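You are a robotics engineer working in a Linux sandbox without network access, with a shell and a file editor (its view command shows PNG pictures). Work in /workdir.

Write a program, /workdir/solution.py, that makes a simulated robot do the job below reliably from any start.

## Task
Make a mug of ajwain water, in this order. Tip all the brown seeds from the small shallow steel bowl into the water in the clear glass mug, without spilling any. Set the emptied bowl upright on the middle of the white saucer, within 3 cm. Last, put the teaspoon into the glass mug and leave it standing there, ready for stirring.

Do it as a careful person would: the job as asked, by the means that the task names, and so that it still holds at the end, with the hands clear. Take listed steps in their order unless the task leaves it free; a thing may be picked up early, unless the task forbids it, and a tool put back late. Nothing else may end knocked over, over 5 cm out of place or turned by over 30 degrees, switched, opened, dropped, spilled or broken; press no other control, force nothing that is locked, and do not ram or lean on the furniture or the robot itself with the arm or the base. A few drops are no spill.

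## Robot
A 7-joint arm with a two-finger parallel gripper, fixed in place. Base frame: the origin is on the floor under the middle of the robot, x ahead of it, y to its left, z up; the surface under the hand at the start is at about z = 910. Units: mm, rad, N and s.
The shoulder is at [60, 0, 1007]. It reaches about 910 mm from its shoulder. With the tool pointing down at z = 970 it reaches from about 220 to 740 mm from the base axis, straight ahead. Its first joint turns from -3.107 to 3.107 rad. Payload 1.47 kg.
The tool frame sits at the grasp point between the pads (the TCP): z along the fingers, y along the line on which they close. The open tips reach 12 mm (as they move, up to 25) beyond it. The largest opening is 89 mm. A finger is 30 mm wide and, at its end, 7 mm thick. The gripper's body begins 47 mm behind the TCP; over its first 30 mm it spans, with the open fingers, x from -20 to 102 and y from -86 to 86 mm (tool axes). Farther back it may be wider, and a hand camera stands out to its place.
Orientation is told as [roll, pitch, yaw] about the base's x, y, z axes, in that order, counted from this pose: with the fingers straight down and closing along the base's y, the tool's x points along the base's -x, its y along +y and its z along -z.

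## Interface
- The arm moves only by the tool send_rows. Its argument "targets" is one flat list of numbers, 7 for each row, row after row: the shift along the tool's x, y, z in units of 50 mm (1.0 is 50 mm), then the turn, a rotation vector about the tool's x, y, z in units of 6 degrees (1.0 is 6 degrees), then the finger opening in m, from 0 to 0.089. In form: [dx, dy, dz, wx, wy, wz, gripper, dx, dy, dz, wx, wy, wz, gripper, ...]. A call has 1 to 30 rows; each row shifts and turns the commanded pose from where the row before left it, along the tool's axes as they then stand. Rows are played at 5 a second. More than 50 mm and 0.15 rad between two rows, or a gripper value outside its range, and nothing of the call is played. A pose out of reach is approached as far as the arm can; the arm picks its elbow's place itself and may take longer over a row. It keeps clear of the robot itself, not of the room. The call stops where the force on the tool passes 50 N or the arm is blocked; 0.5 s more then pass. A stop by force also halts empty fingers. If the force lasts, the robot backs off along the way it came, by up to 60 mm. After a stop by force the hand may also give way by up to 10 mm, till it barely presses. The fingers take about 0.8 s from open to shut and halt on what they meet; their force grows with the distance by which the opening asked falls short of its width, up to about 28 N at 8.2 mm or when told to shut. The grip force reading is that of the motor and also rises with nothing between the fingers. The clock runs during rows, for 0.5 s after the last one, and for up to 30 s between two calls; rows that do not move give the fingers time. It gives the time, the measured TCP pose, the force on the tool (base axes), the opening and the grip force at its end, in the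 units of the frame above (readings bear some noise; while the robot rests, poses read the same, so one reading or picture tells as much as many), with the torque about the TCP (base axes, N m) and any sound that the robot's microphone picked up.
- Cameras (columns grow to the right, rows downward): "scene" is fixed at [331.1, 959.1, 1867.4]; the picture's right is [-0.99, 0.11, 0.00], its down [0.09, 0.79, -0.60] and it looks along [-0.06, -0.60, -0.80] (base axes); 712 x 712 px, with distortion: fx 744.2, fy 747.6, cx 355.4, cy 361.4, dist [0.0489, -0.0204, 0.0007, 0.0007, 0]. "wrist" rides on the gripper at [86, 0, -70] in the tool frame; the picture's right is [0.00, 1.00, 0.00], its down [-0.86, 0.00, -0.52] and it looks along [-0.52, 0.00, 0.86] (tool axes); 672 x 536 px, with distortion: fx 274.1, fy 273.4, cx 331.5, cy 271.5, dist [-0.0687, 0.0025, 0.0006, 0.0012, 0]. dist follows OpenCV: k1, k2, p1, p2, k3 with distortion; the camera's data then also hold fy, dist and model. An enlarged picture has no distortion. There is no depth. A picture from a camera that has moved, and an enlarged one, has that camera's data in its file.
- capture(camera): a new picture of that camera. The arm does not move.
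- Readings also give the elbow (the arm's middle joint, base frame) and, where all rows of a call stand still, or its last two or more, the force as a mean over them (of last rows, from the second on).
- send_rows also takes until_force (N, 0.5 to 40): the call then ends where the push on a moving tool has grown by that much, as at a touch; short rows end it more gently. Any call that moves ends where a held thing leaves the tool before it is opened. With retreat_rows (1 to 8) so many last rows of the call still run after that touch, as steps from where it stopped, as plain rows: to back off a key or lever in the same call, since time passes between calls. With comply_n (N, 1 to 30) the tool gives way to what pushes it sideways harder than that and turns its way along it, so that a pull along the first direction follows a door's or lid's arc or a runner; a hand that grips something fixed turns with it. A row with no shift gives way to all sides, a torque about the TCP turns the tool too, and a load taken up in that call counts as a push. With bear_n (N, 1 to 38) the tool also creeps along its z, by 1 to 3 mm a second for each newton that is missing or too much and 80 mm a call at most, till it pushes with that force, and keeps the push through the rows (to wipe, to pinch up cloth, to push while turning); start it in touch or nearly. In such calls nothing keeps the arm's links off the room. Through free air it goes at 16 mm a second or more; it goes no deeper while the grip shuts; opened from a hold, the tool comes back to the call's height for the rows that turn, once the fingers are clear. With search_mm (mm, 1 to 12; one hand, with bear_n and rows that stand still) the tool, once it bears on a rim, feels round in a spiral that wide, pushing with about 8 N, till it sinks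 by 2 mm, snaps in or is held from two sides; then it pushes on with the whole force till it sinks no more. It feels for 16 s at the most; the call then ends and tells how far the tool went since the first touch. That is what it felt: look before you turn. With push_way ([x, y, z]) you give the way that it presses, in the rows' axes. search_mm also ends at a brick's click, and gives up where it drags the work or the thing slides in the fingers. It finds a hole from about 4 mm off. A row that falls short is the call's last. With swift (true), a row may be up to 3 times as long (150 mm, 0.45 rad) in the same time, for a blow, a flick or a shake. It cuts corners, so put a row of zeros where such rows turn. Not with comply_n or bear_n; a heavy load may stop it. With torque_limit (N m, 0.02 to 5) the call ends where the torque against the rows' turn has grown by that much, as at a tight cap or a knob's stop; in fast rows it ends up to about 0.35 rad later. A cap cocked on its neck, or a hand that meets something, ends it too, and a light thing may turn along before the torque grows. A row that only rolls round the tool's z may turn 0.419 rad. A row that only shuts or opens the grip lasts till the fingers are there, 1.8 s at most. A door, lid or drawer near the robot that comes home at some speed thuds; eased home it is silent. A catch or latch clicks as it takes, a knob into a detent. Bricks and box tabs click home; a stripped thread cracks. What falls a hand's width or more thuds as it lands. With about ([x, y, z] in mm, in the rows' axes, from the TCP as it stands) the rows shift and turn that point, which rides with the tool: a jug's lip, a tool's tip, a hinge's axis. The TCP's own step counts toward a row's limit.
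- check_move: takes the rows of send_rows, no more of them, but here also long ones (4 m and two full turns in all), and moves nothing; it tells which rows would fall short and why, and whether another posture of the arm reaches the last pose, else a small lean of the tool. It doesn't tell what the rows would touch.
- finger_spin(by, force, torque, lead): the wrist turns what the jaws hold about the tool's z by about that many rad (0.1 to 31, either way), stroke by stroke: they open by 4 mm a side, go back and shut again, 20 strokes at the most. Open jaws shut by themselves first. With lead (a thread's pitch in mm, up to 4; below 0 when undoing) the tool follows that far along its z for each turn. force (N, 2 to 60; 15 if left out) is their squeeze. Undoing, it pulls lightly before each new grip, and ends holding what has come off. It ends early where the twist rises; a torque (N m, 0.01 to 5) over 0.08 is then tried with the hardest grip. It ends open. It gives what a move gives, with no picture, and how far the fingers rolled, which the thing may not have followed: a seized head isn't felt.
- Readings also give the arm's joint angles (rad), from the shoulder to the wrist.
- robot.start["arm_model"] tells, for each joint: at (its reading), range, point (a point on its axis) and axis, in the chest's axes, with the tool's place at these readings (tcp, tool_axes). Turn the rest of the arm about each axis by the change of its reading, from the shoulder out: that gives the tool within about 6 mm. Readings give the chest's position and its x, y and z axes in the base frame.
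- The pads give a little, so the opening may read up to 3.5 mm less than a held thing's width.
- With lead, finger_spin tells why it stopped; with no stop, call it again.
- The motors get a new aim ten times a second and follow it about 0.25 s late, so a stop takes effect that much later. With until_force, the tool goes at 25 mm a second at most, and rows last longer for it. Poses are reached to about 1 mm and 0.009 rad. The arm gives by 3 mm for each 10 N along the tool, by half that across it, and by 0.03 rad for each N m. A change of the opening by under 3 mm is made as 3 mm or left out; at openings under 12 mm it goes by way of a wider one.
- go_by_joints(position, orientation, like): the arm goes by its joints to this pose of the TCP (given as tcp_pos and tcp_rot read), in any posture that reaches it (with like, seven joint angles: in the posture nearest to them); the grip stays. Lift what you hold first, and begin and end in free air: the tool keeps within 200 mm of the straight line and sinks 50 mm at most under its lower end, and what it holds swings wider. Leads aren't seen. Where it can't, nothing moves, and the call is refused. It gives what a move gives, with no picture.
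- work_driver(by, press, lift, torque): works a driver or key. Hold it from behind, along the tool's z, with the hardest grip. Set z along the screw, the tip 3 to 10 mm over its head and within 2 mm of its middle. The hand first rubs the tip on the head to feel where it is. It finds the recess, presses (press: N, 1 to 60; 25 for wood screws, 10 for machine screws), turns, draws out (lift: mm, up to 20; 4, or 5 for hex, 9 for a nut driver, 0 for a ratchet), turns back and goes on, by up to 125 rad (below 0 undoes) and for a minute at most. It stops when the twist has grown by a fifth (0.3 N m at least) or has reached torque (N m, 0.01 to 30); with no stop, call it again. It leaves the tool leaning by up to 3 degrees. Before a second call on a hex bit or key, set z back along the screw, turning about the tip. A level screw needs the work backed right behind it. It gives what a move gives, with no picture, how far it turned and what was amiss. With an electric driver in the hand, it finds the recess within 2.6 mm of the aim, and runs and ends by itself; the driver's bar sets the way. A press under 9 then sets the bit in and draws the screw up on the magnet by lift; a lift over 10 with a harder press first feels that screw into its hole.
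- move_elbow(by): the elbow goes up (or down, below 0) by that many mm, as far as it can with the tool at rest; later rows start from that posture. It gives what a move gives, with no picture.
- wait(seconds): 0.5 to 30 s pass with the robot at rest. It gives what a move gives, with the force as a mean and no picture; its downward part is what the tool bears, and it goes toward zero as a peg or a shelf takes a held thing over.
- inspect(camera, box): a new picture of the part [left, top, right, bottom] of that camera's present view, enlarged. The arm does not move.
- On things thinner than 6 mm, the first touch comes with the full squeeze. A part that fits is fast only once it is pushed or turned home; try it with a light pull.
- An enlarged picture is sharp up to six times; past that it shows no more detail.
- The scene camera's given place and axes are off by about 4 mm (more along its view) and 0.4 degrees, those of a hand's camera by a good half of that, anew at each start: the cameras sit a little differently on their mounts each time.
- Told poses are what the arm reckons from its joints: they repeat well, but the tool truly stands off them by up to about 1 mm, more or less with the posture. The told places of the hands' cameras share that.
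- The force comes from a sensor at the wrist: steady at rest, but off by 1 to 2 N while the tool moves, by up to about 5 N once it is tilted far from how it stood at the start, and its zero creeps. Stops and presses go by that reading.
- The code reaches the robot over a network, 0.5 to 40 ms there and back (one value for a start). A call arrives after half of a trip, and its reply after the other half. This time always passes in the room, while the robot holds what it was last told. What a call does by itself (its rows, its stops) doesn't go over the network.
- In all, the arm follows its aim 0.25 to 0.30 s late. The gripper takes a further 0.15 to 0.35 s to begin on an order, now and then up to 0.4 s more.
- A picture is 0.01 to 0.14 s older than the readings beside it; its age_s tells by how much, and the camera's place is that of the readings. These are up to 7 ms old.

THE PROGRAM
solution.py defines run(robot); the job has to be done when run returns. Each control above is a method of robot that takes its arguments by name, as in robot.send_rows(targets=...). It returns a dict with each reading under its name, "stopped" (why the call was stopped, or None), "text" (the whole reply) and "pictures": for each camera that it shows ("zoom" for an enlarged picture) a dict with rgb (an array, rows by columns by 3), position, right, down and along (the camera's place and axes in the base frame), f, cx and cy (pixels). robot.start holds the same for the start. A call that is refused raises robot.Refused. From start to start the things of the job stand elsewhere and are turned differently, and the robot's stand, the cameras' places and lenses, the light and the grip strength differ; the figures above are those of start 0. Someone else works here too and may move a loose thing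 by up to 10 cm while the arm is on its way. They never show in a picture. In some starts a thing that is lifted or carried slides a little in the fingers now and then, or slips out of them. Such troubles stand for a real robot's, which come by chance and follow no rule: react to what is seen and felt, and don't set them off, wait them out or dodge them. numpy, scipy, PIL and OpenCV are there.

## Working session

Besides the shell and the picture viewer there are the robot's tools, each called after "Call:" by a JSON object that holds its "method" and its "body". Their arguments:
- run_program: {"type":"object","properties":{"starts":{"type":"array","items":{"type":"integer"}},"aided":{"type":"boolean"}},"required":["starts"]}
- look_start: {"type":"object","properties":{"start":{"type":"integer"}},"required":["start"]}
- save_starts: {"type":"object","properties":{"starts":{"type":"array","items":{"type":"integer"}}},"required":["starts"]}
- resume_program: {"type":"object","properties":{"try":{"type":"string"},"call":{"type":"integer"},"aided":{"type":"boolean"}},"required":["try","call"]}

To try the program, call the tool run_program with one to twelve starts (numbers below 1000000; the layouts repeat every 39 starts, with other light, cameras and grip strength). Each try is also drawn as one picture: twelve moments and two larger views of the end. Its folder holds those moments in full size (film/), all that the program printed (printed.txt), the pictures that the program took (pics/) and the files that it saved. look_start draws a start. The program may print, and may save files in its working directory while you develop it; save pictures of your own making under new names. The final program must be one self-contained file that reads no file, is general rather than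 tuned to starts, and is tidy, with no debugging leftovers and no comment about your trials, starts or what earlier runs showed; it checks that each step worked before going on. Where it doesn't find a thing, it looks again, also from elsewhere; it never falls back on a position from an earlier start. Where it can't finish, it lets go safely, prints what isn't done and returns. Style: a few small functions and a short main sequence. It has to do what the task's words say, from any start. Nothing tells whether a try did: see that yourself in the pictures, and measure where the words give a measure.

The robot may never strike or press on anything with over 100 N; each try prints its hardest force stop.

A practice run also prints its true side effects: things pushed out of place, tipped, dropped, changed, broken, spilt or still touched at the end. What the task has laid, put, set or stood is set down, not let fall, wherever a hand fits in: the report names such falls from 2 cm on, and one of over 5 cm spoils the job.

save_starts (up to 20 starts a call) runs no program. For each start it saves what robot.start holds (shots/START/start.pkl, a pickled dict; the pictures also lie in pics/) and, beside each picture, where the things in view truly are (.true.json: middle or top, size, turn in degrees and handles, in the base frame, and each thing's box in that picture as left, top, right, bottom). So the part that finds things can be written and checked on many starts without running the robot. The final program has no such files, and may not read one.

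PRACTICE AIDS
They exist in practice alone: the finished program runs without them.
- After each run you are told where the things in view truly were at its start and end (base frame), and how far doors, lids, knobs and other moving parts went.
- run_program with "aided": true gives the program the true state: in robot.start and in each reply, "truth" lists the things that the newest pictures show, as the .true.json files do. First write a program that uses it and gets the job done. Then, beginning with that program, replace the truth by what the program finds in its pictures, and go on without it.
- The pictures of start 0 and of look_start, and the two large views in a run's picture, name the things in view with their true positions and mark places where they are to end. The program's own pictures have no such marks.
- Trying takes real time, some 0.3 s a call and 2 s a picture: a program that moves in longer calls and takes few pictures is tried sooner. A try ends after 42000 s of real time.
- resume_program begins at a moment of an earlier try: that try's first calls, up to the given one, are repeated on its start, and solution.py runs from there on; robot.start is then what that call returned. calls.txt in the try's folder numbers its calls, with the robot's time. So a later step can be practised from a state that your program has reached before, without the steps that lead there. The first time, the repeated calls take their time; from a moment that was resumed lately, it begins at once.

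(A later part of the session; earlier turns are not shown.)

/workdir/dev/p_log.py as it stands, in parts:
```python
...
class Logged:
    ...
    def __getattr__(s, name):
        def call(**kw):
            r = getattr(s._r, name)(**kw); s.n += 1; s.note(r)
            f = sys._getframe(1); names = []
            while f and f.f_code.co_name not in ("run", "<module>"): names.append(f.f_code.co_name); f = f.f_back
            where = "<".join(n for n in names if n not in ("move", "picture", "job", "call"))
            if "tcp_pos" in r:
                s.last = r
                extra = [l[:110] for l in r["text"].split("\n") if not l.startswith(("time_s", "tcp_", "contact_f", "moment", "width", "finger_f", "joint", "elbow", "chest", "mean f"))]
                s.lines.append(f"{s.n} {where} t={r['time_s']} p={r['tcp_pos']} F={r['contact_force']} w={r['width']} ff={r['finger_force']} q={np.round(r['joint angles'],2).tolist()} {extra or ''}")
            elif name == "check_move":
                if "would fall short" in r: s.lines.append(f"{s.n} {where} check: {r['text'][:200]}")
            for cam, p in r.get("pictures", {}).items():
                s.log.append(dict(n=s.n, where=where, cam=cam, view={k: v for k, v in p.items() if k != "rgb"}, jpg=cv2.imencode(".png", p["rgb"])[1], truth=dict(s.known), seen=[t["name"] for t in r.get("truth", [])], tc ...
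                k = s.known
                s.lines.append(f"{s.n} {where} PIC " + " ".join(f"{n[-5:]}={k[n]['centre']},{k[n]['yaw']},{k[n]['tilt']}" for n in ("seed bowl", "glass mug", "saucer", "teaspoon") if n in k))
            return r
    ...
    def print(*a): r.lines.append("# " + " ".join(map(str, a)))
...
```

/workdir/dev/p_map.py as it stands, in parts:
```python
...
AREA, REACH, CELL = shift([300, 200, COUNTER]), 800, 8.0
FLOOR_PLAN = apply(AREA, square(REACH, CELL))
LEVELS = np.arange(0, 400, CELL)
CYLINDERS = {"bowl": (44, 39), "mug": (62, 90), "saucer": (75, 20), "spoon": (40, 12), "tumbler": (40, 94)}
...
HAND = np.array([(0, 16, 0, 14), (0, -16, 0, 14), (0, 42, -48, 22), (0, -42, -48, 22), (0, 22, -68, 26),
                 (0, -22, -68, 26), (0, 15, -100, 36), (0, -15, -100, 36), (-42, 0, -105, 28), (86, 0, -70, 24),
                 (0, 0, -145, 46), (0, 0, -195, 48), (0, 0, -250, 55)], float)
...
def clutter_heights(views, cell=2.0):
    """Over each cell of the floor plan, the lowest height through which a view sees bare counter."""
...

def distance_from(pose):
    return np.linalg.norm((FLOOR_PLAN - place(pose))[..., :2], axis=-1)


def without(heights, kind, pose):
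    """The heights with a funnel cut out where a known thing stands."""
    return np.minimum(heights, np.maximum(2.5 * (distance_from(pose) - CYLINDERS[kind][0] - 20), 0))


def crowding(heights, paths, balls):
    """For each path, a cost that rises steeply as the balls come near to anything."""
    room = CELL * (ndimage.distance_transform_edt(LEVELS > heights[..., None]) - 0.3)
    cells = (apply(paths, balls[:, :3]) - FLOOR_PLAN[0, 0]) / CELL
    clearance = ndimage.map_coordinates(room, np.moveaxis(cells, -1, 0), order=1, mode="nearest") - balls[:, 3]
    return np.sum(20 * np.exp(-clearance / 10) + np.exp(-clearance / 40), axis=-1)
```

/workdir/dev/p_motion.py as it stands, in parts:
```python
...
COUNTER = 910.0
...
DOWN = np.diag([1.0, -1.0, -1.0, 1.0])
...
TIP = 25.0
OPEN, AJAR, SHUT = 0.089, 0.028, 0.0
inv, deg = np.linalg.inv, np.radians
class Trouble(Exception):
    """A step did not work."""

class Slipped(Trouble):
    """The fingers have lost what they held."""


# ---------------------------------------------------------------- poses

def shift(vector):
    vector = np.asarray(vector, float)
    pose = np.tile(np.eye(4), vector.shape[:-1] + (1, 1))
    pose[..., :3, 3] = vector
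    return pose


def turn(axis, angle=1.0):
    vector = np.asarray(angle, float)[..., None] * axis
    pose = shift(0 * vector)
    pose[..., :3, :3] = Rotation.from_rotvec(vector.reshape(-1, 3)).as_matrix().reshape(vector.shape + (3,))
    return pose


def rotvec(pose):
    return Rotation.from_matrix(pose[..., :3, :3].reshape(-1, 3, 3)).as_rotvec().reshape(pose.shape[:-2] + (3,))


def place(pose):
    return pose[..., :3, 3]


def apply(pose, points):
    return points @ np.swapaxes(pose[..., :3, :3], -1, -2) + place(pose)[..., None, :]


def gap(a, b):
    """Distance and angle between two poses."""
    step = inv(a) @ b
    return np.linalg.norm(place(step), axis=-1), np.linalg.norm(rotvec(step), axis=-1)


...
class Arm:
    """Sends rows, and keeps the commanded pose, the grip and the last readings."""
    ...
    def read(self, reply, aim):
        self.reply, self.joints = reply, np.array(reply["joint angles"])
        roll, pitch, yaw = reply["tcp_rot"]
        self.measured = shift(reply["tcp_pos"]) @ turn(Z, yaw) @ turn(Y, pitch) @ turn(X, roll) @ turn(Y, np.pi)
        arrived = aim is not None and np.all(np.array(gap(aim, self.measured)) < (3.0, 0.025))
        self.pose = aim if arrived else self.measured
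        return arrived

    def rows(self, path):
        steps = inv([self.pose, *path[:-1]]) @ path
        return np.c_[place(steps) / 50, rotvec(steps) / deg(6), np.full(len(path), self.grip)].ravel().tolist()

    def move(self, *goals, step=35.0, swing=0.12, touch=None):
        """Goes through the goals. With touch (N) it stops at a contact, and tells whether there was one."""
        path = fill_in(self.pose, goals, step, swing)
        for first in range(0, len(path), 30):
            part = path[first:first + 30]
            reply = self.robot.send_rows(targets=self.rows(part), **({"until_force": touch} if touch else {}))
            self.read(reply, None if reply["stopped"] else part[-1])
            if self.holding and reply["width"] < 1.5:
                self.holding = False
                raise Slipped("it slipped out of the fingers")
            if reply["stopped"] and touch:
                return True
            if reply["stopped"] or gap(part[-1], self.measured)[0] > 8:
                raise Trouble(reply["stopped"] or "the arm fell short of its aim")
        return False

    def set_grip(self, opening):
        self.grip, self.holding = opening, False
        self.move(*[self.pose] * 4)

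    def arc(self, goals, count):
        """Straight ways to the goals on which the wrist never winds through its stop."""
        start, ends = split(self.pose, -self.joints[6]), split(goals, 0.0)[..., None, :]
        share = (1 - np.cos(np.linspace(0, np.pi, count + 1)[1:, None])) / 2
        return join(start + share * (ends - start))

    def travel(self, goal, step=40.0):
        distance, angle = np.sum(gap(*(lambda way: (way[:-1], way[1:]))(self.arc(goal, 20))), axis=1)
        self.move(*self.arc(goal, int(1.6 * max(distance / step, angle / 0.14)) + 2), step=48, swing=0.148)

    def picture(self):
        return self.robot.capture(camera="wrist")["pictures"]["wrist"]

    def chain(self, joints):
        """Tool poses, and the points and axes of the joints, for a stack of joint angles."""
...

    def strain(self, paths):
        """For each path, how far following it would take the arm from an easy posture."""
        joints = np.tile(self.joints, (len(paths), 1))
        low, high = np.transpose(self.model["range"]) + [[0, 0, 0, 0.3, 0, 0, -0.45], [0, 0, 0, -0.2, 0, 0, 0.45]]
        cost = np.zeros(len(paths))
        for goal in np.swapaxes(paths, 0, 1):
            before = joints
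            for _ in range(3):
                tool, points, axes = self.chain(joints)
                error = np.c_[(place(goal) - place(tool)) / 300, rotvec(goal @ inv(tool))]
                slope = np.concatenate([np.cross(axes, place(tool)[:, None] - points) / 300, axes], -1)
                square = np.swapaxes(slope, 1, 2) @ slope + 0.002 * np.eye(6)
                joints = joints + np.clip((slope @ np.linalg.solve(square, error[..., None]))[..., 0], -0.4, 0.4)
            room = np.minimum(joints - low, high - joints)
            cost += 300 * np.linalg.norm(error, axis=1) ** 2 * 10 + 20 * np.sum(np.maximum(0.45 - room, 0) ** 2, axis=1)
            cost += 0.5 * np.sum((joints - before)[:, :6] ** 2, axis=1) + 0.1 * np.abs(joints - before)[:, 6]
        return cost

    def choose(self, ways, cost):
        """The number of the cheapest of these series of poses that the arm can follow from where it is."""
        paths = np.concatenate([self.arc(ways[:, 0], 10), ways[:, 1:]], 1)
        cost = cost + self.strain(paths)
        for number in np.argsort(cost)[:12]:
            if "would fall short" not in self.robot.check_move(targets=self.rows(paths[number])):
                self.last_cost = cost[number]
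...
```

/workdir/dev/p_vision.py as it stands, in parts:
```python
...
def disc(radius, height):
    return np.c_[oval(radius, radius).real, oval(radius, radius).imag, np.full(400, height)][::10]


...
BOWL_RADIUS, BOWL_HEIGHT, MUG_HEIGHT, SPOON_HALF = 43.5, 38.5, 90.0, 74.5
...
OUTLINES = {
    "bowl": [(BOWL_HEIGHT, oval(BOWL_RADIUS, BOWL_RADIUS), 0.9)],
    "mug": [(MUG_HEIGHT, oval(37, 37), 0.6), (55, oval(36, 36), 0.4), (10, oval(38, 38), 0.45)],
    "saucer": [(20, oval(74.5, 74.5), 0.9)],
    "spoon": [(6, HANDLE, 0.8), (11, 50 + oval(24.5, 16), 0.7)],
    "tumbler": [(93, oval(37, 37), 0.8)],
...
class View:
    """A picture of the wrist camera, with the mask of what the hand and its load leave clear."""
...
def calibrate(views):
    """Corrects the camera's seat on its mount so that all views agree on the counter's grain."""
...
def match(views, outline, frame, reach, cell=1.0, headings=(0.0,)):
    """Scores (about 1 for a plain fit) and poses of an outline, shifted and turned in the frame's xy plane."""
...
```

```bash
cd /workdir; python3 - <<'E'
s=open('dev/p_motion.py').read()
a=s.index('    def strain(')
s=s[:a]+'''    def strain(self, paths):
        """For each path: how far it takes the arm from an easy posture, and where the wrist goes."""
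        joints, cost, wrists = np.tile(self.joints, (len(paths), 1)), 0, []
        low, high = np.transpose(self.model["range"]) + [[0, 0, 0, 0.65, 0, 0, -0.3], [0, 0, 0, -0.2, 0, 0, 0.3]]
        for goal in np.swapaxes(paths, 0, 1):
            before = joints
            for _ in range(4):
                tool, points, axes = self.chain(joints)
                error = np.c_[(place(goal) - place(tool)) / 300, rotvec(goal @ inv(tool))]
                slope = np.concatenate([np.cross(axes, place(tool)[:, None] - points) / 300, axes], -1)
                square = np.swapaxes(slope, 1, 2) @ slope + 0.002 * np.eye(6)
                joints = joints + np.clip((slope @ np.linalg.solve(square, error[..., None]))[..., 0], -0.4, 0.4)
            room, change = np.minimum(joints - low, high - joints), np.abs(joints - before)
            cost += 5000 * np.sum(error ** 2, axis=1) + 20 * np.sum(np.maximum(0.45 - room, 0) ** 2, axis=1)
            cost += np.sum(change[:, :6] ** 2, axis=1) + 0.3 * change[:, 6]
            wrists.append(points[:, 5])
        return cost, np.stack(wrists, 1)

    def can_follow(self, path):
        try:
            return "would fall short" not in self.robot.check_move(targets=self.rows(path))
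        except self.robot.Refused:
            return False
'''
s=s.replace('''    def picture(self):
        return self.robot.capture(camera="wrist")["pictures"]["wrist"]

''','''    def raise_elbow(self):
        self.read(self.robot.move_elbow(by=200), self.pose)

    def back_along(self, path):
        """Returns to the start of a path from wherever on it the tool is."""
        distance, angle = gap(self.pose, path)
        self.move(*path[np.argmin(distance + 100 * angle)::-1], step=20)

''')
s=s.replace('''class Slipped(Trouble):
    """The fingers have lost what they held."""


''','').replace('raise Slipped(','raise Trouble(')
open('dev/p_motion.py','w').write(s)
s=open('dev/p_map.py').read()
a=s.index('def distance_from')
s=s[:a]+'''def distance_from(pose):
    return np.linalg.norm((FLOOR_PLAN - place(pose))[..., :2], axis=-1)


def without(heights, kind, pose):
    """The heights with a funnel cut out where a known thing stands."""
    return np.minimum(heights, np.maximum(4 * (distance_from(pose) - CYLINDERS[kind][0] - 15), 0))


def with_added(heights, kind, pose):
    radius, height = CYLINDERS[kind]
    return np.maximum(heights, height * (distance_from(pose) < radius))


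def crowding(room, centres, radii):
    """A cost for each set of balls that rises steeply as they come near to anything."""
    cells = np.moveaxis((centres - FLOOR_PLAN[0, 0]) / CELL, -1, 0)
    clearance = ndimage.map_coordinates(room, cells, order=1, mode="nearest") - radii
    return np.sum(np.max(20 * np.exp(-clearance / 10) + np.exp(-clearance / 40), axis=1), axis=-1)
'''
open('dev/p_map.py','w').write(s)
E
cat > dev/p_task.py <<'E'


# ---------------------------------------------------------------- grips and paths

HEADINGS = deg(np.arange(0, 360, 15))
ON_SAUCER = shift(6.5 * Z)
SOLIDS = {"bowl": np.r_[disc(45, 39), disc(28, 0)], "spoon": np.array(list(product((-75, 75), (-8, 8), (2, 14))))}
BALLS = {"bowl": np.array([(0, 0, 36, 42.0)]), "spoon": np.array([(60, 0, 8, 16.0), (0, 0, 10, 8), (-65, 0, 2, 8)])}
LOOK_TILT, LAST_TILT = deg(45), deg(115)


def lifted(pose, height):
    return shift(np.multiply.outer(height, Z)) @ pose


def survey_pose(bearing, reach, tilt, twist):
    pose = shift(60 * X) @ turn(Z, deg(bearing)) @ shift([reach, 0, COUNTER + 340])
    return pose @ turn(Z, deg(twist)) @ turn(Y, -deg(tilt)) @ DOWN


def bowl_grip(side, pitch):
    """The tool in the bowl's frame, pinching the wall on its +x side; pitch raises the camera."""
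    corner = -15 * np.sign(pitch) * X
    tips = shift([33.4, 0, 20]) @ turn(Y, deg(20)) @ turn(Z, side * np.pi / 2) @ DOWN
    return tips @ shift(corner + 4 * pitch * Z) @ turn(Y, pitch) @ shift(-corner - TIP * Z)


def spoon_grip(pitch, twist):
    """The tool in the spoon's frame, with the fingertips on the counter astride the handle."""
    tips = shift([-26 + 34 * pitch, 0, 15 * abs(np.sin(pitch))])
    return tips @ turn(Y, -pitch) @ shift(TIP * Z) @ turn(Z, twist) @ DOWN


def tipped(heading, drift, lip, tilt):
    """The bowl in the mug's frame, tilted about a lip that stays just over the mug's middle."""
    height = MUG_HEIGHT + np.interp(tilt, deg([45, 55, 70]), [32, 22, 15])
    edge = turn(Z, heading + drift * (tilt - LOOK_TILT)) @ shift(np.multiply.outer(height, Z) + 11 * X)
    return edge @ turn(Y, -tilt) @ shift([BOWL_RADIUS, 0, -BOWL_HEIGHT]) @ turn(Z, lip)


def stood(heading, lean):
    """The spoon in the mug's frame, with its tip just off the mug's floor."""
    tip = turn(Z, heading) @ shift([32 * np.tan(lean), 0, 12])
    return tip @ turn(Y, np.pi / 2 - lean) @ shift([-SPOON_HALF, 0, -11])


# A way is a series of poses of the load (or of the empty tool) in the frame of the thing aimed at.
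# From its first two poses that thing is looked at once more. Each way comes with a cost of its own.

def pouring_ways(side, headings=HEADINGS):
    options = np.array(list(product(headings, (-0.9, -0.45, 0, 0.45, 0.9), side * deg([-30, 0, 30, 60, 90]))))
    ways = tipped(*options.T[..., None], np.r_[LOOK_TILT, np.linspace(deg(55), LAST_TILT, 9)])
    ways[:, 0] = lifted(ways[:, 0], 25)
    return ways, 2 * np.abs(options[:, 1]) + np.interp(side * options[:, 2], deg([-30, 0, 30, 60, 90]), [10, 1, 0, 1, 4])


def standing_ways(twist):
    ways = []
    for heading, lean in product(HEADINGS, deg([14, 22])):
        end, back = stood(heading, lean), turn(Z, heading)[:3, 0] * (70 if twist else 0)
        ways.append([shift(back + turn(Z, heading)[:3, 0] * 40) @ lifted(end, 115), shift(back) @ lifted(end, 95),
                     lifted(end, 95), end])
    return np.array(ways), 0


def setting_ways(seat):
    ends = seat @ turn(Z, HEADINGS)
    return np.stack([lifted(ends, 115), lifted(ends, 50), ends], 1), 0


# ---------------------------------------------------------------- finding and reaching things

class Cook:
    """Knows where the things stand and what the hand holds, and brings the hand to them."""

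    def __init__(self, robot):
        self.robot, self.arm, self.mount, self.surveys = robot, Arm(robot), np.eye(4), 0
        self.things, self.clutter = {}, None
        self.load, self.held, self.side = None, np.eye(4), 0

    def look(self):
        """Takes a picture; a held bowl is measured in it, as it may have slid in the fingers."""
        sight = self.robot.capture(camera="wrist")["pictures"]["wrist"], self.arm.measured, self.arm.reply["width"], self.mount
        if self.load == "bowl":
            frames = self.arm.measured @ lifted(self.gripped, np.arange(-2.0, 20, 2))
            score, pose = best_of(match([View(*sight)], OUTLINES["bowl"], frame, 3)[0] for frame in frames)
            print("held", round(score, 2), np.round(place(inv(self.arm.measured) @ pose) - place(self.gripped), 1))
            if score < 0.5:
                raise Trouble("the bowl does not sit right in the fingers")
            self.held = inv(self.arm.measured) @ pose
        return View(*sight, apply(self.held, SOLIDS[self.load]) if self.load else None)

    def survey(self):
        """Looks over the whole counter, from other places each time, for the things and for the clutter."""
        arm, views, skew = self.arm, [], (0, -12, -6)[self.surveys % 3]
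        self.surveys += 1
        arm.set_grip(OPEN)
        arm.travel(survey_pose(np.clip(np.degrees(np.arctan2(*arm.pose[1::-1, 3])), -40, 80), 390, 42, 0))
        arm.raise_elbow()
        stops = [(bearing, 390, 42, 0) for bearing in range(100, -51, -25)]
        stops += [(bearing, 290, 20, 0) for bearing in range(-35, 86, 30)] + [(60, 400, 30, -45), (15, 400, 30, 45)]
        for bearing, *rest in stops:
            arm.travel(survey_pose(bearing + skew, *rest))
            views.append(self.look())
        self.mount = calibrate(views)
        found = {kind: search(views, kind, AREA, 650) for kind in OUTLINES}
        print("survey", {k: [round(s, 2) for s, _ in f[:3]] for k, f in found.items()})
        tumblers = [pose for score, pose in found.pop("tumbler") if score > 0.75]
        self.things = {kind: fits[0][1] for kind, fits in found.items() if fits[0][0] > 0.7}
        self.clutter = clutter_heights(views)
        for kind, pose in [*self.things.items(), *product(["tumbler"], tumblers)]:
            self.clutter = without(self.clutter, kind, pose)
        for pose in tumblers:
            if gap(pose, self.things.get("mug", AREA))[0] > 30:
                self.clutter = with_added(self.clutter, "tumbler", pose)
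        arm.set_grip(AJAR)

    def where(self, kind):
        if kind not in self.things:
            raise Trouble(f"the {kind} is not to be seen")
        return self.things[kind]

    def confirm(self, kind):
        """Tells whether the thing still stands where it was, and refines its pose."""
        headings = deg(np.arange(-6, 7, 1.5)) if kind == "spoon" else (0.0,)
        score, pose = match([self.look()], OUTLINES[kind], self.where(kind), 12, 1.0, headings)[0]
        print("confirm", kind, round(score, 2), np.round(place(pose)[:2], 1), round(gap(pose, self.things[kind])[0], 1))
        if score < 0.6 or gap(pose, self.things[kind])[0] > 10:
            return False
        self.things[kind] = pose
        return True

    def find_again(self, kind):
        """Looks for a thing that has been moved, from here and from either side."""
        here, views = self.arm.pose @ self.held, [self.look()]
        inward = np.arctan2(-here[1, 3], -here[0, 3])
        for side in (1, -1):
            steps = shift(turn(Z, inward + side * deg([40, 70, 100, 130]))[:, :3, 0] * 90 + 40 * Z)
            ways = (inv(self.where(kind)) @ steps @ here)[:, None]
            self.arm.travel(self.goals(kind, ways[self.plan(kind, ways, 0), 0]), step=30)
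            views.append(self.look())
        score, pose = search(views, kind, self.where(kind), 150)[0]
        print("again", kind, round(score, 2), np.round(place(pose)[:2], 1))
        if score < 0.65:
            raise Trouble(f"the {kind} is gone")
        self.things[kind] = pose

    def goals(self, kind, poses):
        """The tool poses that bring the load to these poses in a thing's frame."""
        return self.where(kind) @ poses @ inv(self.held)

    def room(self, kind):
        """Distance to the nearest obstacle on a grid in space; the load and the thing to be touched are none."""
        heights = self.clutter
        for other, pose in self.things.items():
            if other == "mug" or other not in (kind, self.load):
                heights = with_added(heights, other, pose)
        return CELL * (ndimage.distance_transform_edt(LEVELS > heights[..., None]) - 0.3)

    def costs(self, room, goals):
        """The paths from here through each series of goals, and what they cost in strain and crowding."""
        paths = np.concatenate([self.arm.arc(goals[:, 0], 10), goals[:, 1:]], 1)
        cost, wrists = self.arm.strain(paths)
        cost += crowding(room, apply(paths, HAND[:, :3]), HAND[:, 3]) + crowding(room, wrists[:, :, None], 55)
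        if self.load:
            balls = BALLS[self.load]
            cost += crowding(room, apply(paths[:, :10] @ self.held, balls[:, :3]), balls[:, 3])
        return paths, cost

    def outlook(self, grip, ways, cost):
        """What the best of these ways to the mug would cost with this grip."""
        return np.min(cost + self.costs(self.room("mug"), self.where("mug") @ ways @ grip)[1])

    def plan(self, kind, ways, cost):
        """The number of the cheapest way that the arm can follow."""
        paths, effort = self.costs(self.room(kind), self.goals(kind, ways))
        for tried, number in enumerate(np.argsort(cost + effort)[:20]):
            if effort[number] < 300 and self.arm.can_follow(paths[number]):
                print("plan", kind, number, "tried", tried, "effort", round(effort[number], 1), "total", round((cost + effort)[number], 1))
                return number
        raise Trouble(f"there is no free way to the {kind}")

    def approach(self, kind, ways, cost):
        """Goes to the second pose of the best way, following the thing if it is moved. Gives the way's number."""
        for _ in range(4):
            number = self.plan(kind, ways, cost)
            self.arm.travel(self.goals(kind, ways[number, 0]), step=30)
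            if self.confirm(kind):
                self.arm.move(self.goals(kind, ways[number, 1]), step=20)
                if self.confirm(kind):
                    return number
                self.arm.move(self.goals(kind, ways[number, 0]), step=20)
            self.find_again(kind)
        raise Trouble(f"the {kind} does not stay put")

    def shut_on(self, kind):
        self.arm.set_grip(SHUT)
        if not 3 < self.arm.reply["width"] < 13:
            self.arm.set_grip(AJAR)
            raise Trouble(f"the fingers missed the {kind}")
        self.arm.holding, self.load = True, kind

    def release(self, opening):
        self.arm.set_grip(opening)
        self.load, self.held = None, np.eye(4)
        self.arm.move(self.arm.pose @ shift(-45 * Z), step=12)
        self.arm.move(lifted(self.arm.pose, 60))


# ---------------------------------------------------------------- the job

def take_bowl(cook, to_pour):
    arm, styles = cook.arm, list(product((1, -1), deg([0, 15, 30])))
    grips = np.array([turn(Z, HEADINGS) @ bowl_grip(*style) for style in styles]).reshape(-1, 4, 4)
    cost = [12 * pitch + (cook.outlook(bowl_grip(side, pitch), *pouring_ways(side)) if to_pour else 0)
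            for side, pitch in styles]
    print("styles", np.round(cost))
    ways = np.stack([lifted(grips, 115), grips @ shift(-45 * Z), grips], 1)
    number = cook.approach("bowl", ways, np.repeat(cost, len(HEADINGS)))
    if arm.move(cook.goals("bowl", grips[number]), step=5, touch=4):
        raise Trouble("the fingers met something on their way to the bowl")
    cook.shut_on("bowl")
    cook.side, pitch = styles[number // len(HEADINGS)]
    cook.held = cook.gripped = inv(bowl_grip(cook.side, pitch))
    arm.move(lifted(arm.pose, 115), step=15)
    cook.look()


def tip_seeds(cook):
    arm = cook.arm
    if cook.load != "bowl":
        take_bowl(cook, to_pour=True)
    ways, cost = pouring_ways(cook.side)
    path = cook.goals("mug", ways[cook.approach("mug", ways, cost), 1:]) if False else None
    way = ways[cook.approach("mug", ways, cost)]
    path = cook.goals("mug", way)
    try:
        arm.move(*path[1:], swing=0.035)
        arm.move(*[path[-1]] * 5)
        cook.look()
    finally:
        if arm.holding:
            arm.back_along(path)
    cook.look()


def put_down(cook, kind, seat):
    ways, cost = setting_ways(seat)
    end = cook.goals(kind, ways[cook.approach(kind, ways, cost), -1]) if False else None
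    way = ways[cook.approach(kind, ways, cost)]
    end = cook.goals(kind, way[-1])
    cook.arm.move(lifted(end, 18), step=10)
    if not cook.arm.move(lifted(end, -8), step=2, touch=2):
        raise Trouble("nothing took the weight")
    cook.things[cook.load] = cook.where(kind) @ seat
    cook.release(AJAR)


def set_bowl(cook):
    if cook.load != "bowl":
        take_bowl(cook, to_pour=False)
    put_down(cook, "saucer", ON_SAUCER)
    if not (cook.confirm("bowl") and cook.confirm("saucer") and gap(cook.where("bowl"), cook.where("saucer"))[0] < 20):
        raise Trouble("the bowl is not on the saucer's middle")


def take_spoon(cook):
    arm, styles = cook.arm, list(product(deg([30, 15, 0, -15]), (0, np.pi)))
    grips = np.array([spoon_grip(*style) for style in styles])
    cost = np.array([3 * (0.5 - pitch) + twist + cook.outlook(grip, *standing_ways(twist))
                     for (pitch, twist), grip in zip(styles, grips)])
    print("styles", np.round(cost))
    number = cook.approach("spoon", np.stack([lifted(grips, 115), lifted(grips, 35), grips], 1), cost)
    grip = cook.goals("spoon", grips[number])
    early = arm.move(lifted(grip, 6), step=5, touch=4)
    if early or not arm.move(lifted(grip, -5), step=1.5, touch=2.5):
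        raise Trouble("the fingertips did not reach the counter beside the spoon")
    cook.shut_on("spoon")
    cook.held, cook.side = inv(grips[number]), styles[number][1]
    arm.move(lifted(grip, 115), step=15)
    cook.look()


def stand_spoon(cook):
    if cook.load != "spoon":
        take_spoon(cook)
    ways, cost = standing_ways(cook.side)
    way = ways[cook.approach("mug", ways, cost)]
    over, end = cook.goals("mug", way[2:])
    cook.arm.move(over, step=15)
    if cook.arm.move(end, step=4, touch=2.5) and gap(cook.arm.pose, end)[0] > 12:
        cook.arm.move(over, step=15)
        raise Trouble("the spoon met something on its way into the mug")
    del cook.things["spoon"]
    cook.release(0.02)
    cook.look()


def recover(cook):
    cook.arm.set_grip(AJAR) if not cook.arm.holding else None
    if not cook.arm.holding:
        cook.load, cook.held = None, np.eye(4)
        cook.arm.move(lifted(cook.arm.pose, 60))
        cook.survey()


def job(robot):
    cook = Cook(robot)
    robot.cook = cook
    cook.survey()
    for step in (tip_seeds, set_bowl, stand_spoon):
        for _ in range(3):
            try:
                step(cook)
                break
            except Trouble as trouble:
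                print("SL Trouble:", step.__name__, trouble)
                recover(cook)
        else:
            print("Not done", step.__name__)
            return
E
sed -i '/ if False else None/d' dev/p_task.py
cat >> dev/p_vision.py <<'E'


def best_of(fits):
    return max(fits, key=lambda fit: fit[0])


def search(views, kind, frame, reach):
    return match(views, OUTLINES[kind], frame, reach, 2.0, deg(np.arange(0, 360, 4)) if kind == "spoon" else (0.0,))
E
cat > dev/build.sh <<'E'
cd /workdir; cat dev/p_motion.py dev/p_vision.py dev/p_map.py dev/p_task.py dev/p_log.py > solution.py; python3 -c "import solution"
E
python3 - <<'E'
s=open('/workdir/dev/p_log.py').read()
s=s.replace('width=s.last["width"]))','width=s.last["width"], mount=s.cook.mount, held=s.cook.held, load=s.cook.load, things=dict(s.cook.things)))')
s=s.replace('''s.lines.append(f"{s.n} {where} PIC "''','''if "survey" not in where: s.lines.append(f"{s.n} {where} PIC "''')
s=s.replace('''                s.lines.append(f"{s.n} {where} t=''','''                if "survey" not in where or extra: s.lines.append(f"{s.n} {where} t=''')
s=s.replace('("move", "picture", "job", "call")','("move", "look", "job", "call")')
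open('/workdir/dev/p_log.py','w').write(s)
E
sh dev/build.sh
```

```text
(no output)
```

Call:
{"method": "run_program", "body": {"starts": [47,55], "aided": true}}

```text
start 47: the program ran to its end; ended at 243 s after 231 calls; force stops 0; side effects: teaspoon is still touched; picture: runs/013_start47/film.png
truly, at the start (base frame, mm): seed bowl middle [535.0, 386.0, 929.0], turned 84.0 degrees; glass mug middle [380.0, 228.0, 955.0], turned -177.0 degrees; saucer middle [25.0, 566.0, 920.0], turned 165.0 degrees; teaspoon middle [702.0, 37.0, 918.0], turned 35.0 degrees
truly, at the end (base frame, mm): seed bowl middle [19.0, 563.0, 936.0], turned 144.0 degrees; glass mug middle [380.0, 228.0, 955.0], turned -177.0 degrees; saucer middle [25.0, 566.0, 920.0], turned 165.0 degrees; teaspoon middle [308.0, 220.0, 1147.0], turned -90.0 degrees; glass mug top [395.0, 229.0, 919.0], turned -177.0 degrees
truly, parts that move: kettle switch turns from 0 (shut) to 14 (open) degrees: 0 at the start, 0 to 0 on the way, 0 at the end; kettle lid turns from 0 (shut) to 82 (open) degrees: -0 at the start, -0 to -0 on the way, -0 at the end; grinder dial turns from 0 (shut) to 144 (open) degrees: 0 at the start, 0 to 0 on the way, 0 at the end; kitchen scale tare button slides from 0 (shut) to 2 (open) mm: -0 at the start, -0 to -0 on the way, -0 at the end; top drawer slides from 0 (shut) to 475 (open) mm: 0 at the start, 0 to 0 on the way, 0 at the end; induction plate heat dial turns from 210 (shut) to 0 (open) degrees: 210 at the start, 210 to 210 on the way, 210 at the end
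# SL Trouble: stand_spoon the mug does not stay put
# SL Trouble: stand_spoon the mug does not stay put
# SL Trouble: stand_spoon the mug does not stay put
# Not done stand_spoon

start 55: the program ran to its end; ended at 229 s after 136 calls; force stops 0; side effects: none; picture: runs/013_start55/film.png
truly, at the start (base frame, mm): seed bowl middle [711.0, 403.0, 929.0], turned -151.0 degrees; glass mug middle [507.0, 637.0, 955.0], turned -136.0 degrees; saucer middle [280.0, 595.0, 920.0], turned -134.0 degrees; teaspoon middle [557.0, 317.0, 918.0], turned 163.0 degrees; glass mug top [518.0, 647.0, 919.0], turned -136.0 degrees
truly, at the end (base frame, mm): seed bowl middle [272.0, 593.0, 936.0], turned -95.0 degrees; glass mug middle [507.0, 637.0, 955.0], turned -136.0 degrees; saucer middle [280.0, 595.0, 920.0], turned -134.0 degrees; teaspoon middle [642.0, 397.0, 918.0], turned 168.0 degrees; glass mug top [518.0, 647.0, 919.0], turned -136.0 degrees; steel tumbler middle [746.0, 280.0, 957.0], turned -45.0 degrees; kettle switch middle [559.0, 704.0, 948.0], turned to 0.0 degrees (shut 0.0, open 14.0); jar lid middle [875.0, 412.0, 995.0], turned -57.0 degrees; kettle lid middle [601.0, 793.0, 1105.0], turned to -0.0 degrees (shut 0.0, open 82.0); black dish middle [772.0, 598.0, 917.0], turned -54.0 degrees; ajwain jar middle [875.0, 412.0, 955.0], turned -57.0 degrees; kettle middle [617.0, 770.0, 1014.0], turned -53.0 degrees
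truly, parts that move: kettle switch turns from 0 (shut) to 14 (open) degrees: 0 at the start, 0 to 0 on the way, 0 at the end; grinder dial turns from 0 (shut) to 144 (open) degrees: 0 at the start, 0 to 0 on the way, 0 at the end; kettle lid turns from 0 (shut) to 82 (open) degrees: -0 at the start, -0 to -0 on the way, -0 at the end; kitchen scale tare button slides from 0 (shut) to 2 (open) mm: -0 at the start, -0 to -0 on the way, -0 at the end
EXC Trouble('the arm fell short of its aim')
# SL Trouble: set_bowl the bowl is not on the saucer's middle
# SL Trouble: stand_spoon it slipped out of the fingers
```

```bash
cd /workdir; ls; wc -l dev/*.py; cat dev/p_motion.py
```

```text
dev
pics
runs
shots
solution.py
start0
   39 dev/base.py
   18 dev/data.py
   12 dev/ev.py
   27 dev/evmap.py
    8 dev/kitchen.py
   21 dev/mkmaps.py
   13 dev/mont.py
   44 dev/p_log.py
   64 dev/p_map.py
  178 dev/p_motion.py
  319 dev/p_task.py
  193 dev/p_task0.py
  138 dev/p_vision.py
   21 dev/probe1.py
   14 dev/probe2.py
   33 dev/probe3.py
    2 dev/probe4.py
   10 dev/probe5.py
   16 dev/probe6.py
   25 dev/study.py
   18 dev/sweep.py
   45 dev/v1.py
   35 dev/v2.py
 1293 total
"""Ajwain water: tip the seeds into the mug, set the bowl on the saucer, stand the spoon in the mug.

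Units are mm, rad and N. A pose is a 4 x 4 matrix in the base frame; most helpers take stacks of them.
"""
from itertools import combinations, product

import cv2
import numpy as np
from scipy import fft, ndimage, optimize
from scipy.spatial.transform import Rotation

COUNTER = 910.0
X, Y, Z = np.eye(3)
DOWN = np.diag([1.0, -1.0, -1.0, 1.0])
CAMERA = np.array([86.0, 0.0, -70.0])
TIP = 25.0
OPEN, AJAR, SHUT = 0.089, 0.028, 0.0
inv, deg = np.linalg.inv, np.radians


class Trouble(Exception):
    """A step did not work."""


# ---------------------------------------------------------------- poses

def shift(vector):
    vector = np.asarray(vector, float)
    pose = np.tile(np.eye(4), vector.shape[:-1] + (1, 1))
    pose[..., :3, 3] = vector
    return pose


def turn(axis, angle=1.0):
    vector = np.asarray(angle, float)[..., None] * axis
    pose = shift(0 * vector)
    pose[..., :3, :3] = Rotation.from_rotvec(vector.reshape(-1, 3)).as_matrix().reshape(vector.shape + (3,))
    return pose


def rotvec(pose):
    return Rotation.from_matrix(pose[..., :3, :3].reshape(-1, 3, 3)).as_rotvec().reshape(pose.shape[:-2] + (3,))


def place(pose):
    return pose[..., :3, 3]


def apply(pose, points):
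    return points @ np.swapaxes(pose[..., :3, :3], -1, -2) + place(pose)[..., None, :]


def gap(a, b):
    """Distance and angle between two poses."""
    step = inv(a) @ b
    return np.linalg.norm(place(step), axis=-1), np.linalg.norm(rotvec(step), axis=-1)


def split(pose, twist):
    """Place, heading and lean of a tool pose; the heading lies within half a turn of bearing + twist."""
    upright = pose @ DOWN
    heading = np.arctan2(upright[..., 1, 0] - upright[..., 0, 1], upright[..., 0, 0] + upright[..., 1, 1])
    middle = np.arctan2(pose[..., 1, 3], pose[..., 0, 3]) + twist
    heading = middle + (heading - middle + np.pi) % (2 * np.pi) - np.pi
    return np.concatenate([place(pose), heading[..., None], rotvec(turn(Z, -heading) @ upright)], -1)


def join(parts):
    return shift(parts[..., :3]) @ turn(Z, parts[..., 3]) @ turn(parts[..., 4:]) @ DOWN


def fill_in(start, goals, step, swing):
    """Poses from start through the goals, at most step mm and swing rad apart."""
    path = []
    for goal in goals:
        distance, angle = gap(start, goal)
        count = int(max(distance / step, angle / swing)) + 1
        share = np.arange(1, count + 1)[:, None] / count
        path += list(shift(share * (place(goal) - place(start))) @ start @ turn(share * rotvec(inv(start) @ goal)))
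        start = goal
    return path


# ---------------------------------------------------------------- the arm

class Arm:
    """Sends rows, and keeps the commanded pose, the grip and the last readings."""

    def __init__(self, robot):
        self.robot, self.model = robot, robot.start["arm_model"]
        self.grip, self.holding, self.pose = OPEN, False, np.eye(4)
        self.read(robot.start, None)

    def read(self, reply, aim):
        self.reply, self.joints = reply, np.array(reply["joint angles"])
        roll, pitch, yaw = reply["tcp_rot"]
        self.measured = shift(reply["tcp_pos"]) @ turn(Z, yaw) @ turn(Y, pitch) @ turn(X, roll) @ turn(Y, np.pi)
        arrived = aim is not None and np.all(np.array(gap(aim, self.measured)) < (3.0, 0.025))
        self.pose = aim if arrived else self.measured
        return arrived

    def rows(self, path):
        steps = inv([self.pose, *path[:-1]]) @ path
        return np.c_[place(steps) / 50, rotvec(steps) / deg(6), np.full(len(path), self.grip)].ravel().tolist()

    def move(self, *goals, step=35.0, swing=0.12, touch=None):
        """Goes through the goals. With touch (N) it stops at a contact, and tells whether there was one."""
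        path = fill_in(self.pose, goals, step, swing)
        for first in range(0, len(path), 30):
            part = path[first:first + 30]
            reply = self.robot.send_rows(targets=self.rows(part), **({"until_force": touch} if touch else {}))
            self.read(reply, None if reply["stopped"] else part[-1])
            if self.holding and reply["width"] < 1.5:
                self.holding = False
                raise Trouble("it slipped out of the fingers")
            if reply["stopped"] and touch:
                return True
            if reply["stopped"] or gap(part[-1], self.measured)[0] > 8:
                raise Trouble(reply["stopped"] or "the arm fell short of its aim")
        return False

    def set_grip(self, opening):
        self.grip, self.holding = opening, False
        self.move(*[self.pose] * 4)

    def arc(self, goals, count):
        """Straight ways to the goals on which the wrist never winds through its stop."""
        start, ends = split(self.pose, -self.joints[6]), split(goals, 0.0)[..., None, :]
        share = (1 - np.cos(np.linspace(0, np.pi, count + 1)[1:, None])) / 2
        return join(start + share * (ends - start))

    def travel(self, goal, step=40.0):
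        distance, angle = np.sum(gap(*(lambda way: (way[:-1], way[1:]))(self.arc(goal, 20))), axis=1)
        self.move(*self.arc(goal, int(1.6 * max(distance / step, angle / 0.14)) + 2), step=48, swing=0.148)

    def raise_elbow(self):
        self.read(self.robot.move_elbow(by=200), self.pose)

    def back_along(self, path):
        """Returns to the start of a path from wherever on it the tool is."""
        distance, angle = gap(self.pose, path)
        self.move(*path[np.argmin(distance + 100 * angle)::-1], step=20)

    def chain(self, joints):
        """Tool poses, and the points and axes of the joints, for a stack of joint angles."""
        chest = np.array(self.robot.start["chest position"])
        pose, points, axes = shift(np.tile(chest, (len(joints), 1))), [], []
        for angle, at, point, axis in zip(joints.T, *(np.array(self.model[k]) for k in ("at", "point", "axis"))):
            points.append(pose[:, :3, :3] @ point + place(pose))
            axes.append(pose[:, :3, :3] @ axis)
            pose = pose @ shift(point) @ turn(axis, angle - at) @ shift(-point)
        tool = shift(self.model["tcp"])
        tool[:3, :3] = np.transpose(self.model["tool_axes"])
        return pose @ tool, np.stack(points, 1), np.stack(axes, 1)

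    def strain(self, paths):
        """For each path: how far it takes the arm from an easy posture, and where the wrist goes."""
        joints, cost, wrists = np.tile(self.joints, (len(paths), 1)), 0, []
        low, high = np.transpose(self.model["range"]) + [[0, 0, 0, 0.65, 0, 0, -0.3], [0, 0, 0, -0.2, 0, 0, 0.3]]
        for goal in np.swapaxes(paths, 0, 1):
            before = joints
            for _ in range(4):
                tool, points, axes = self.chain(joints)
                error = np.c_[(place(goal) - place(tool)) / 300, rotvec(goal @ inv(tool))]
                slope = np.concatenate([np.cross(axes, place(tool)[:, None] - points) / 300, axes], -1)
                square = np.swapaxes(slope, 1, 2) @ slope + 0.002 * np.eye(6)
                joints = joints + np.clip((slope @ np.linalg.solve(square, error[..., None]))[..., 0], -0.4, 0.4)
            room, change = np.minimum(joints - low, high - joints), np.abs(joints - before)
            cost += 5000 * np.sum(error ** 2, axis=1) + 20 * np.sum(np.maximum(0.45 - room, 0) ** 2, axis=1)
            cost += np.sum(change[:, :6] ** 2, axis=1) + 0.3 * change[:, 6]
            wrists.append(points[:, 5])
        return cost, np.stack(wrists, 1)

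    def can_follow(self, path):
        try:
            return "would fall short" not in self.robot.check_move(targets=self.rows(path))
        except self.robot.Refused:
            return False
```

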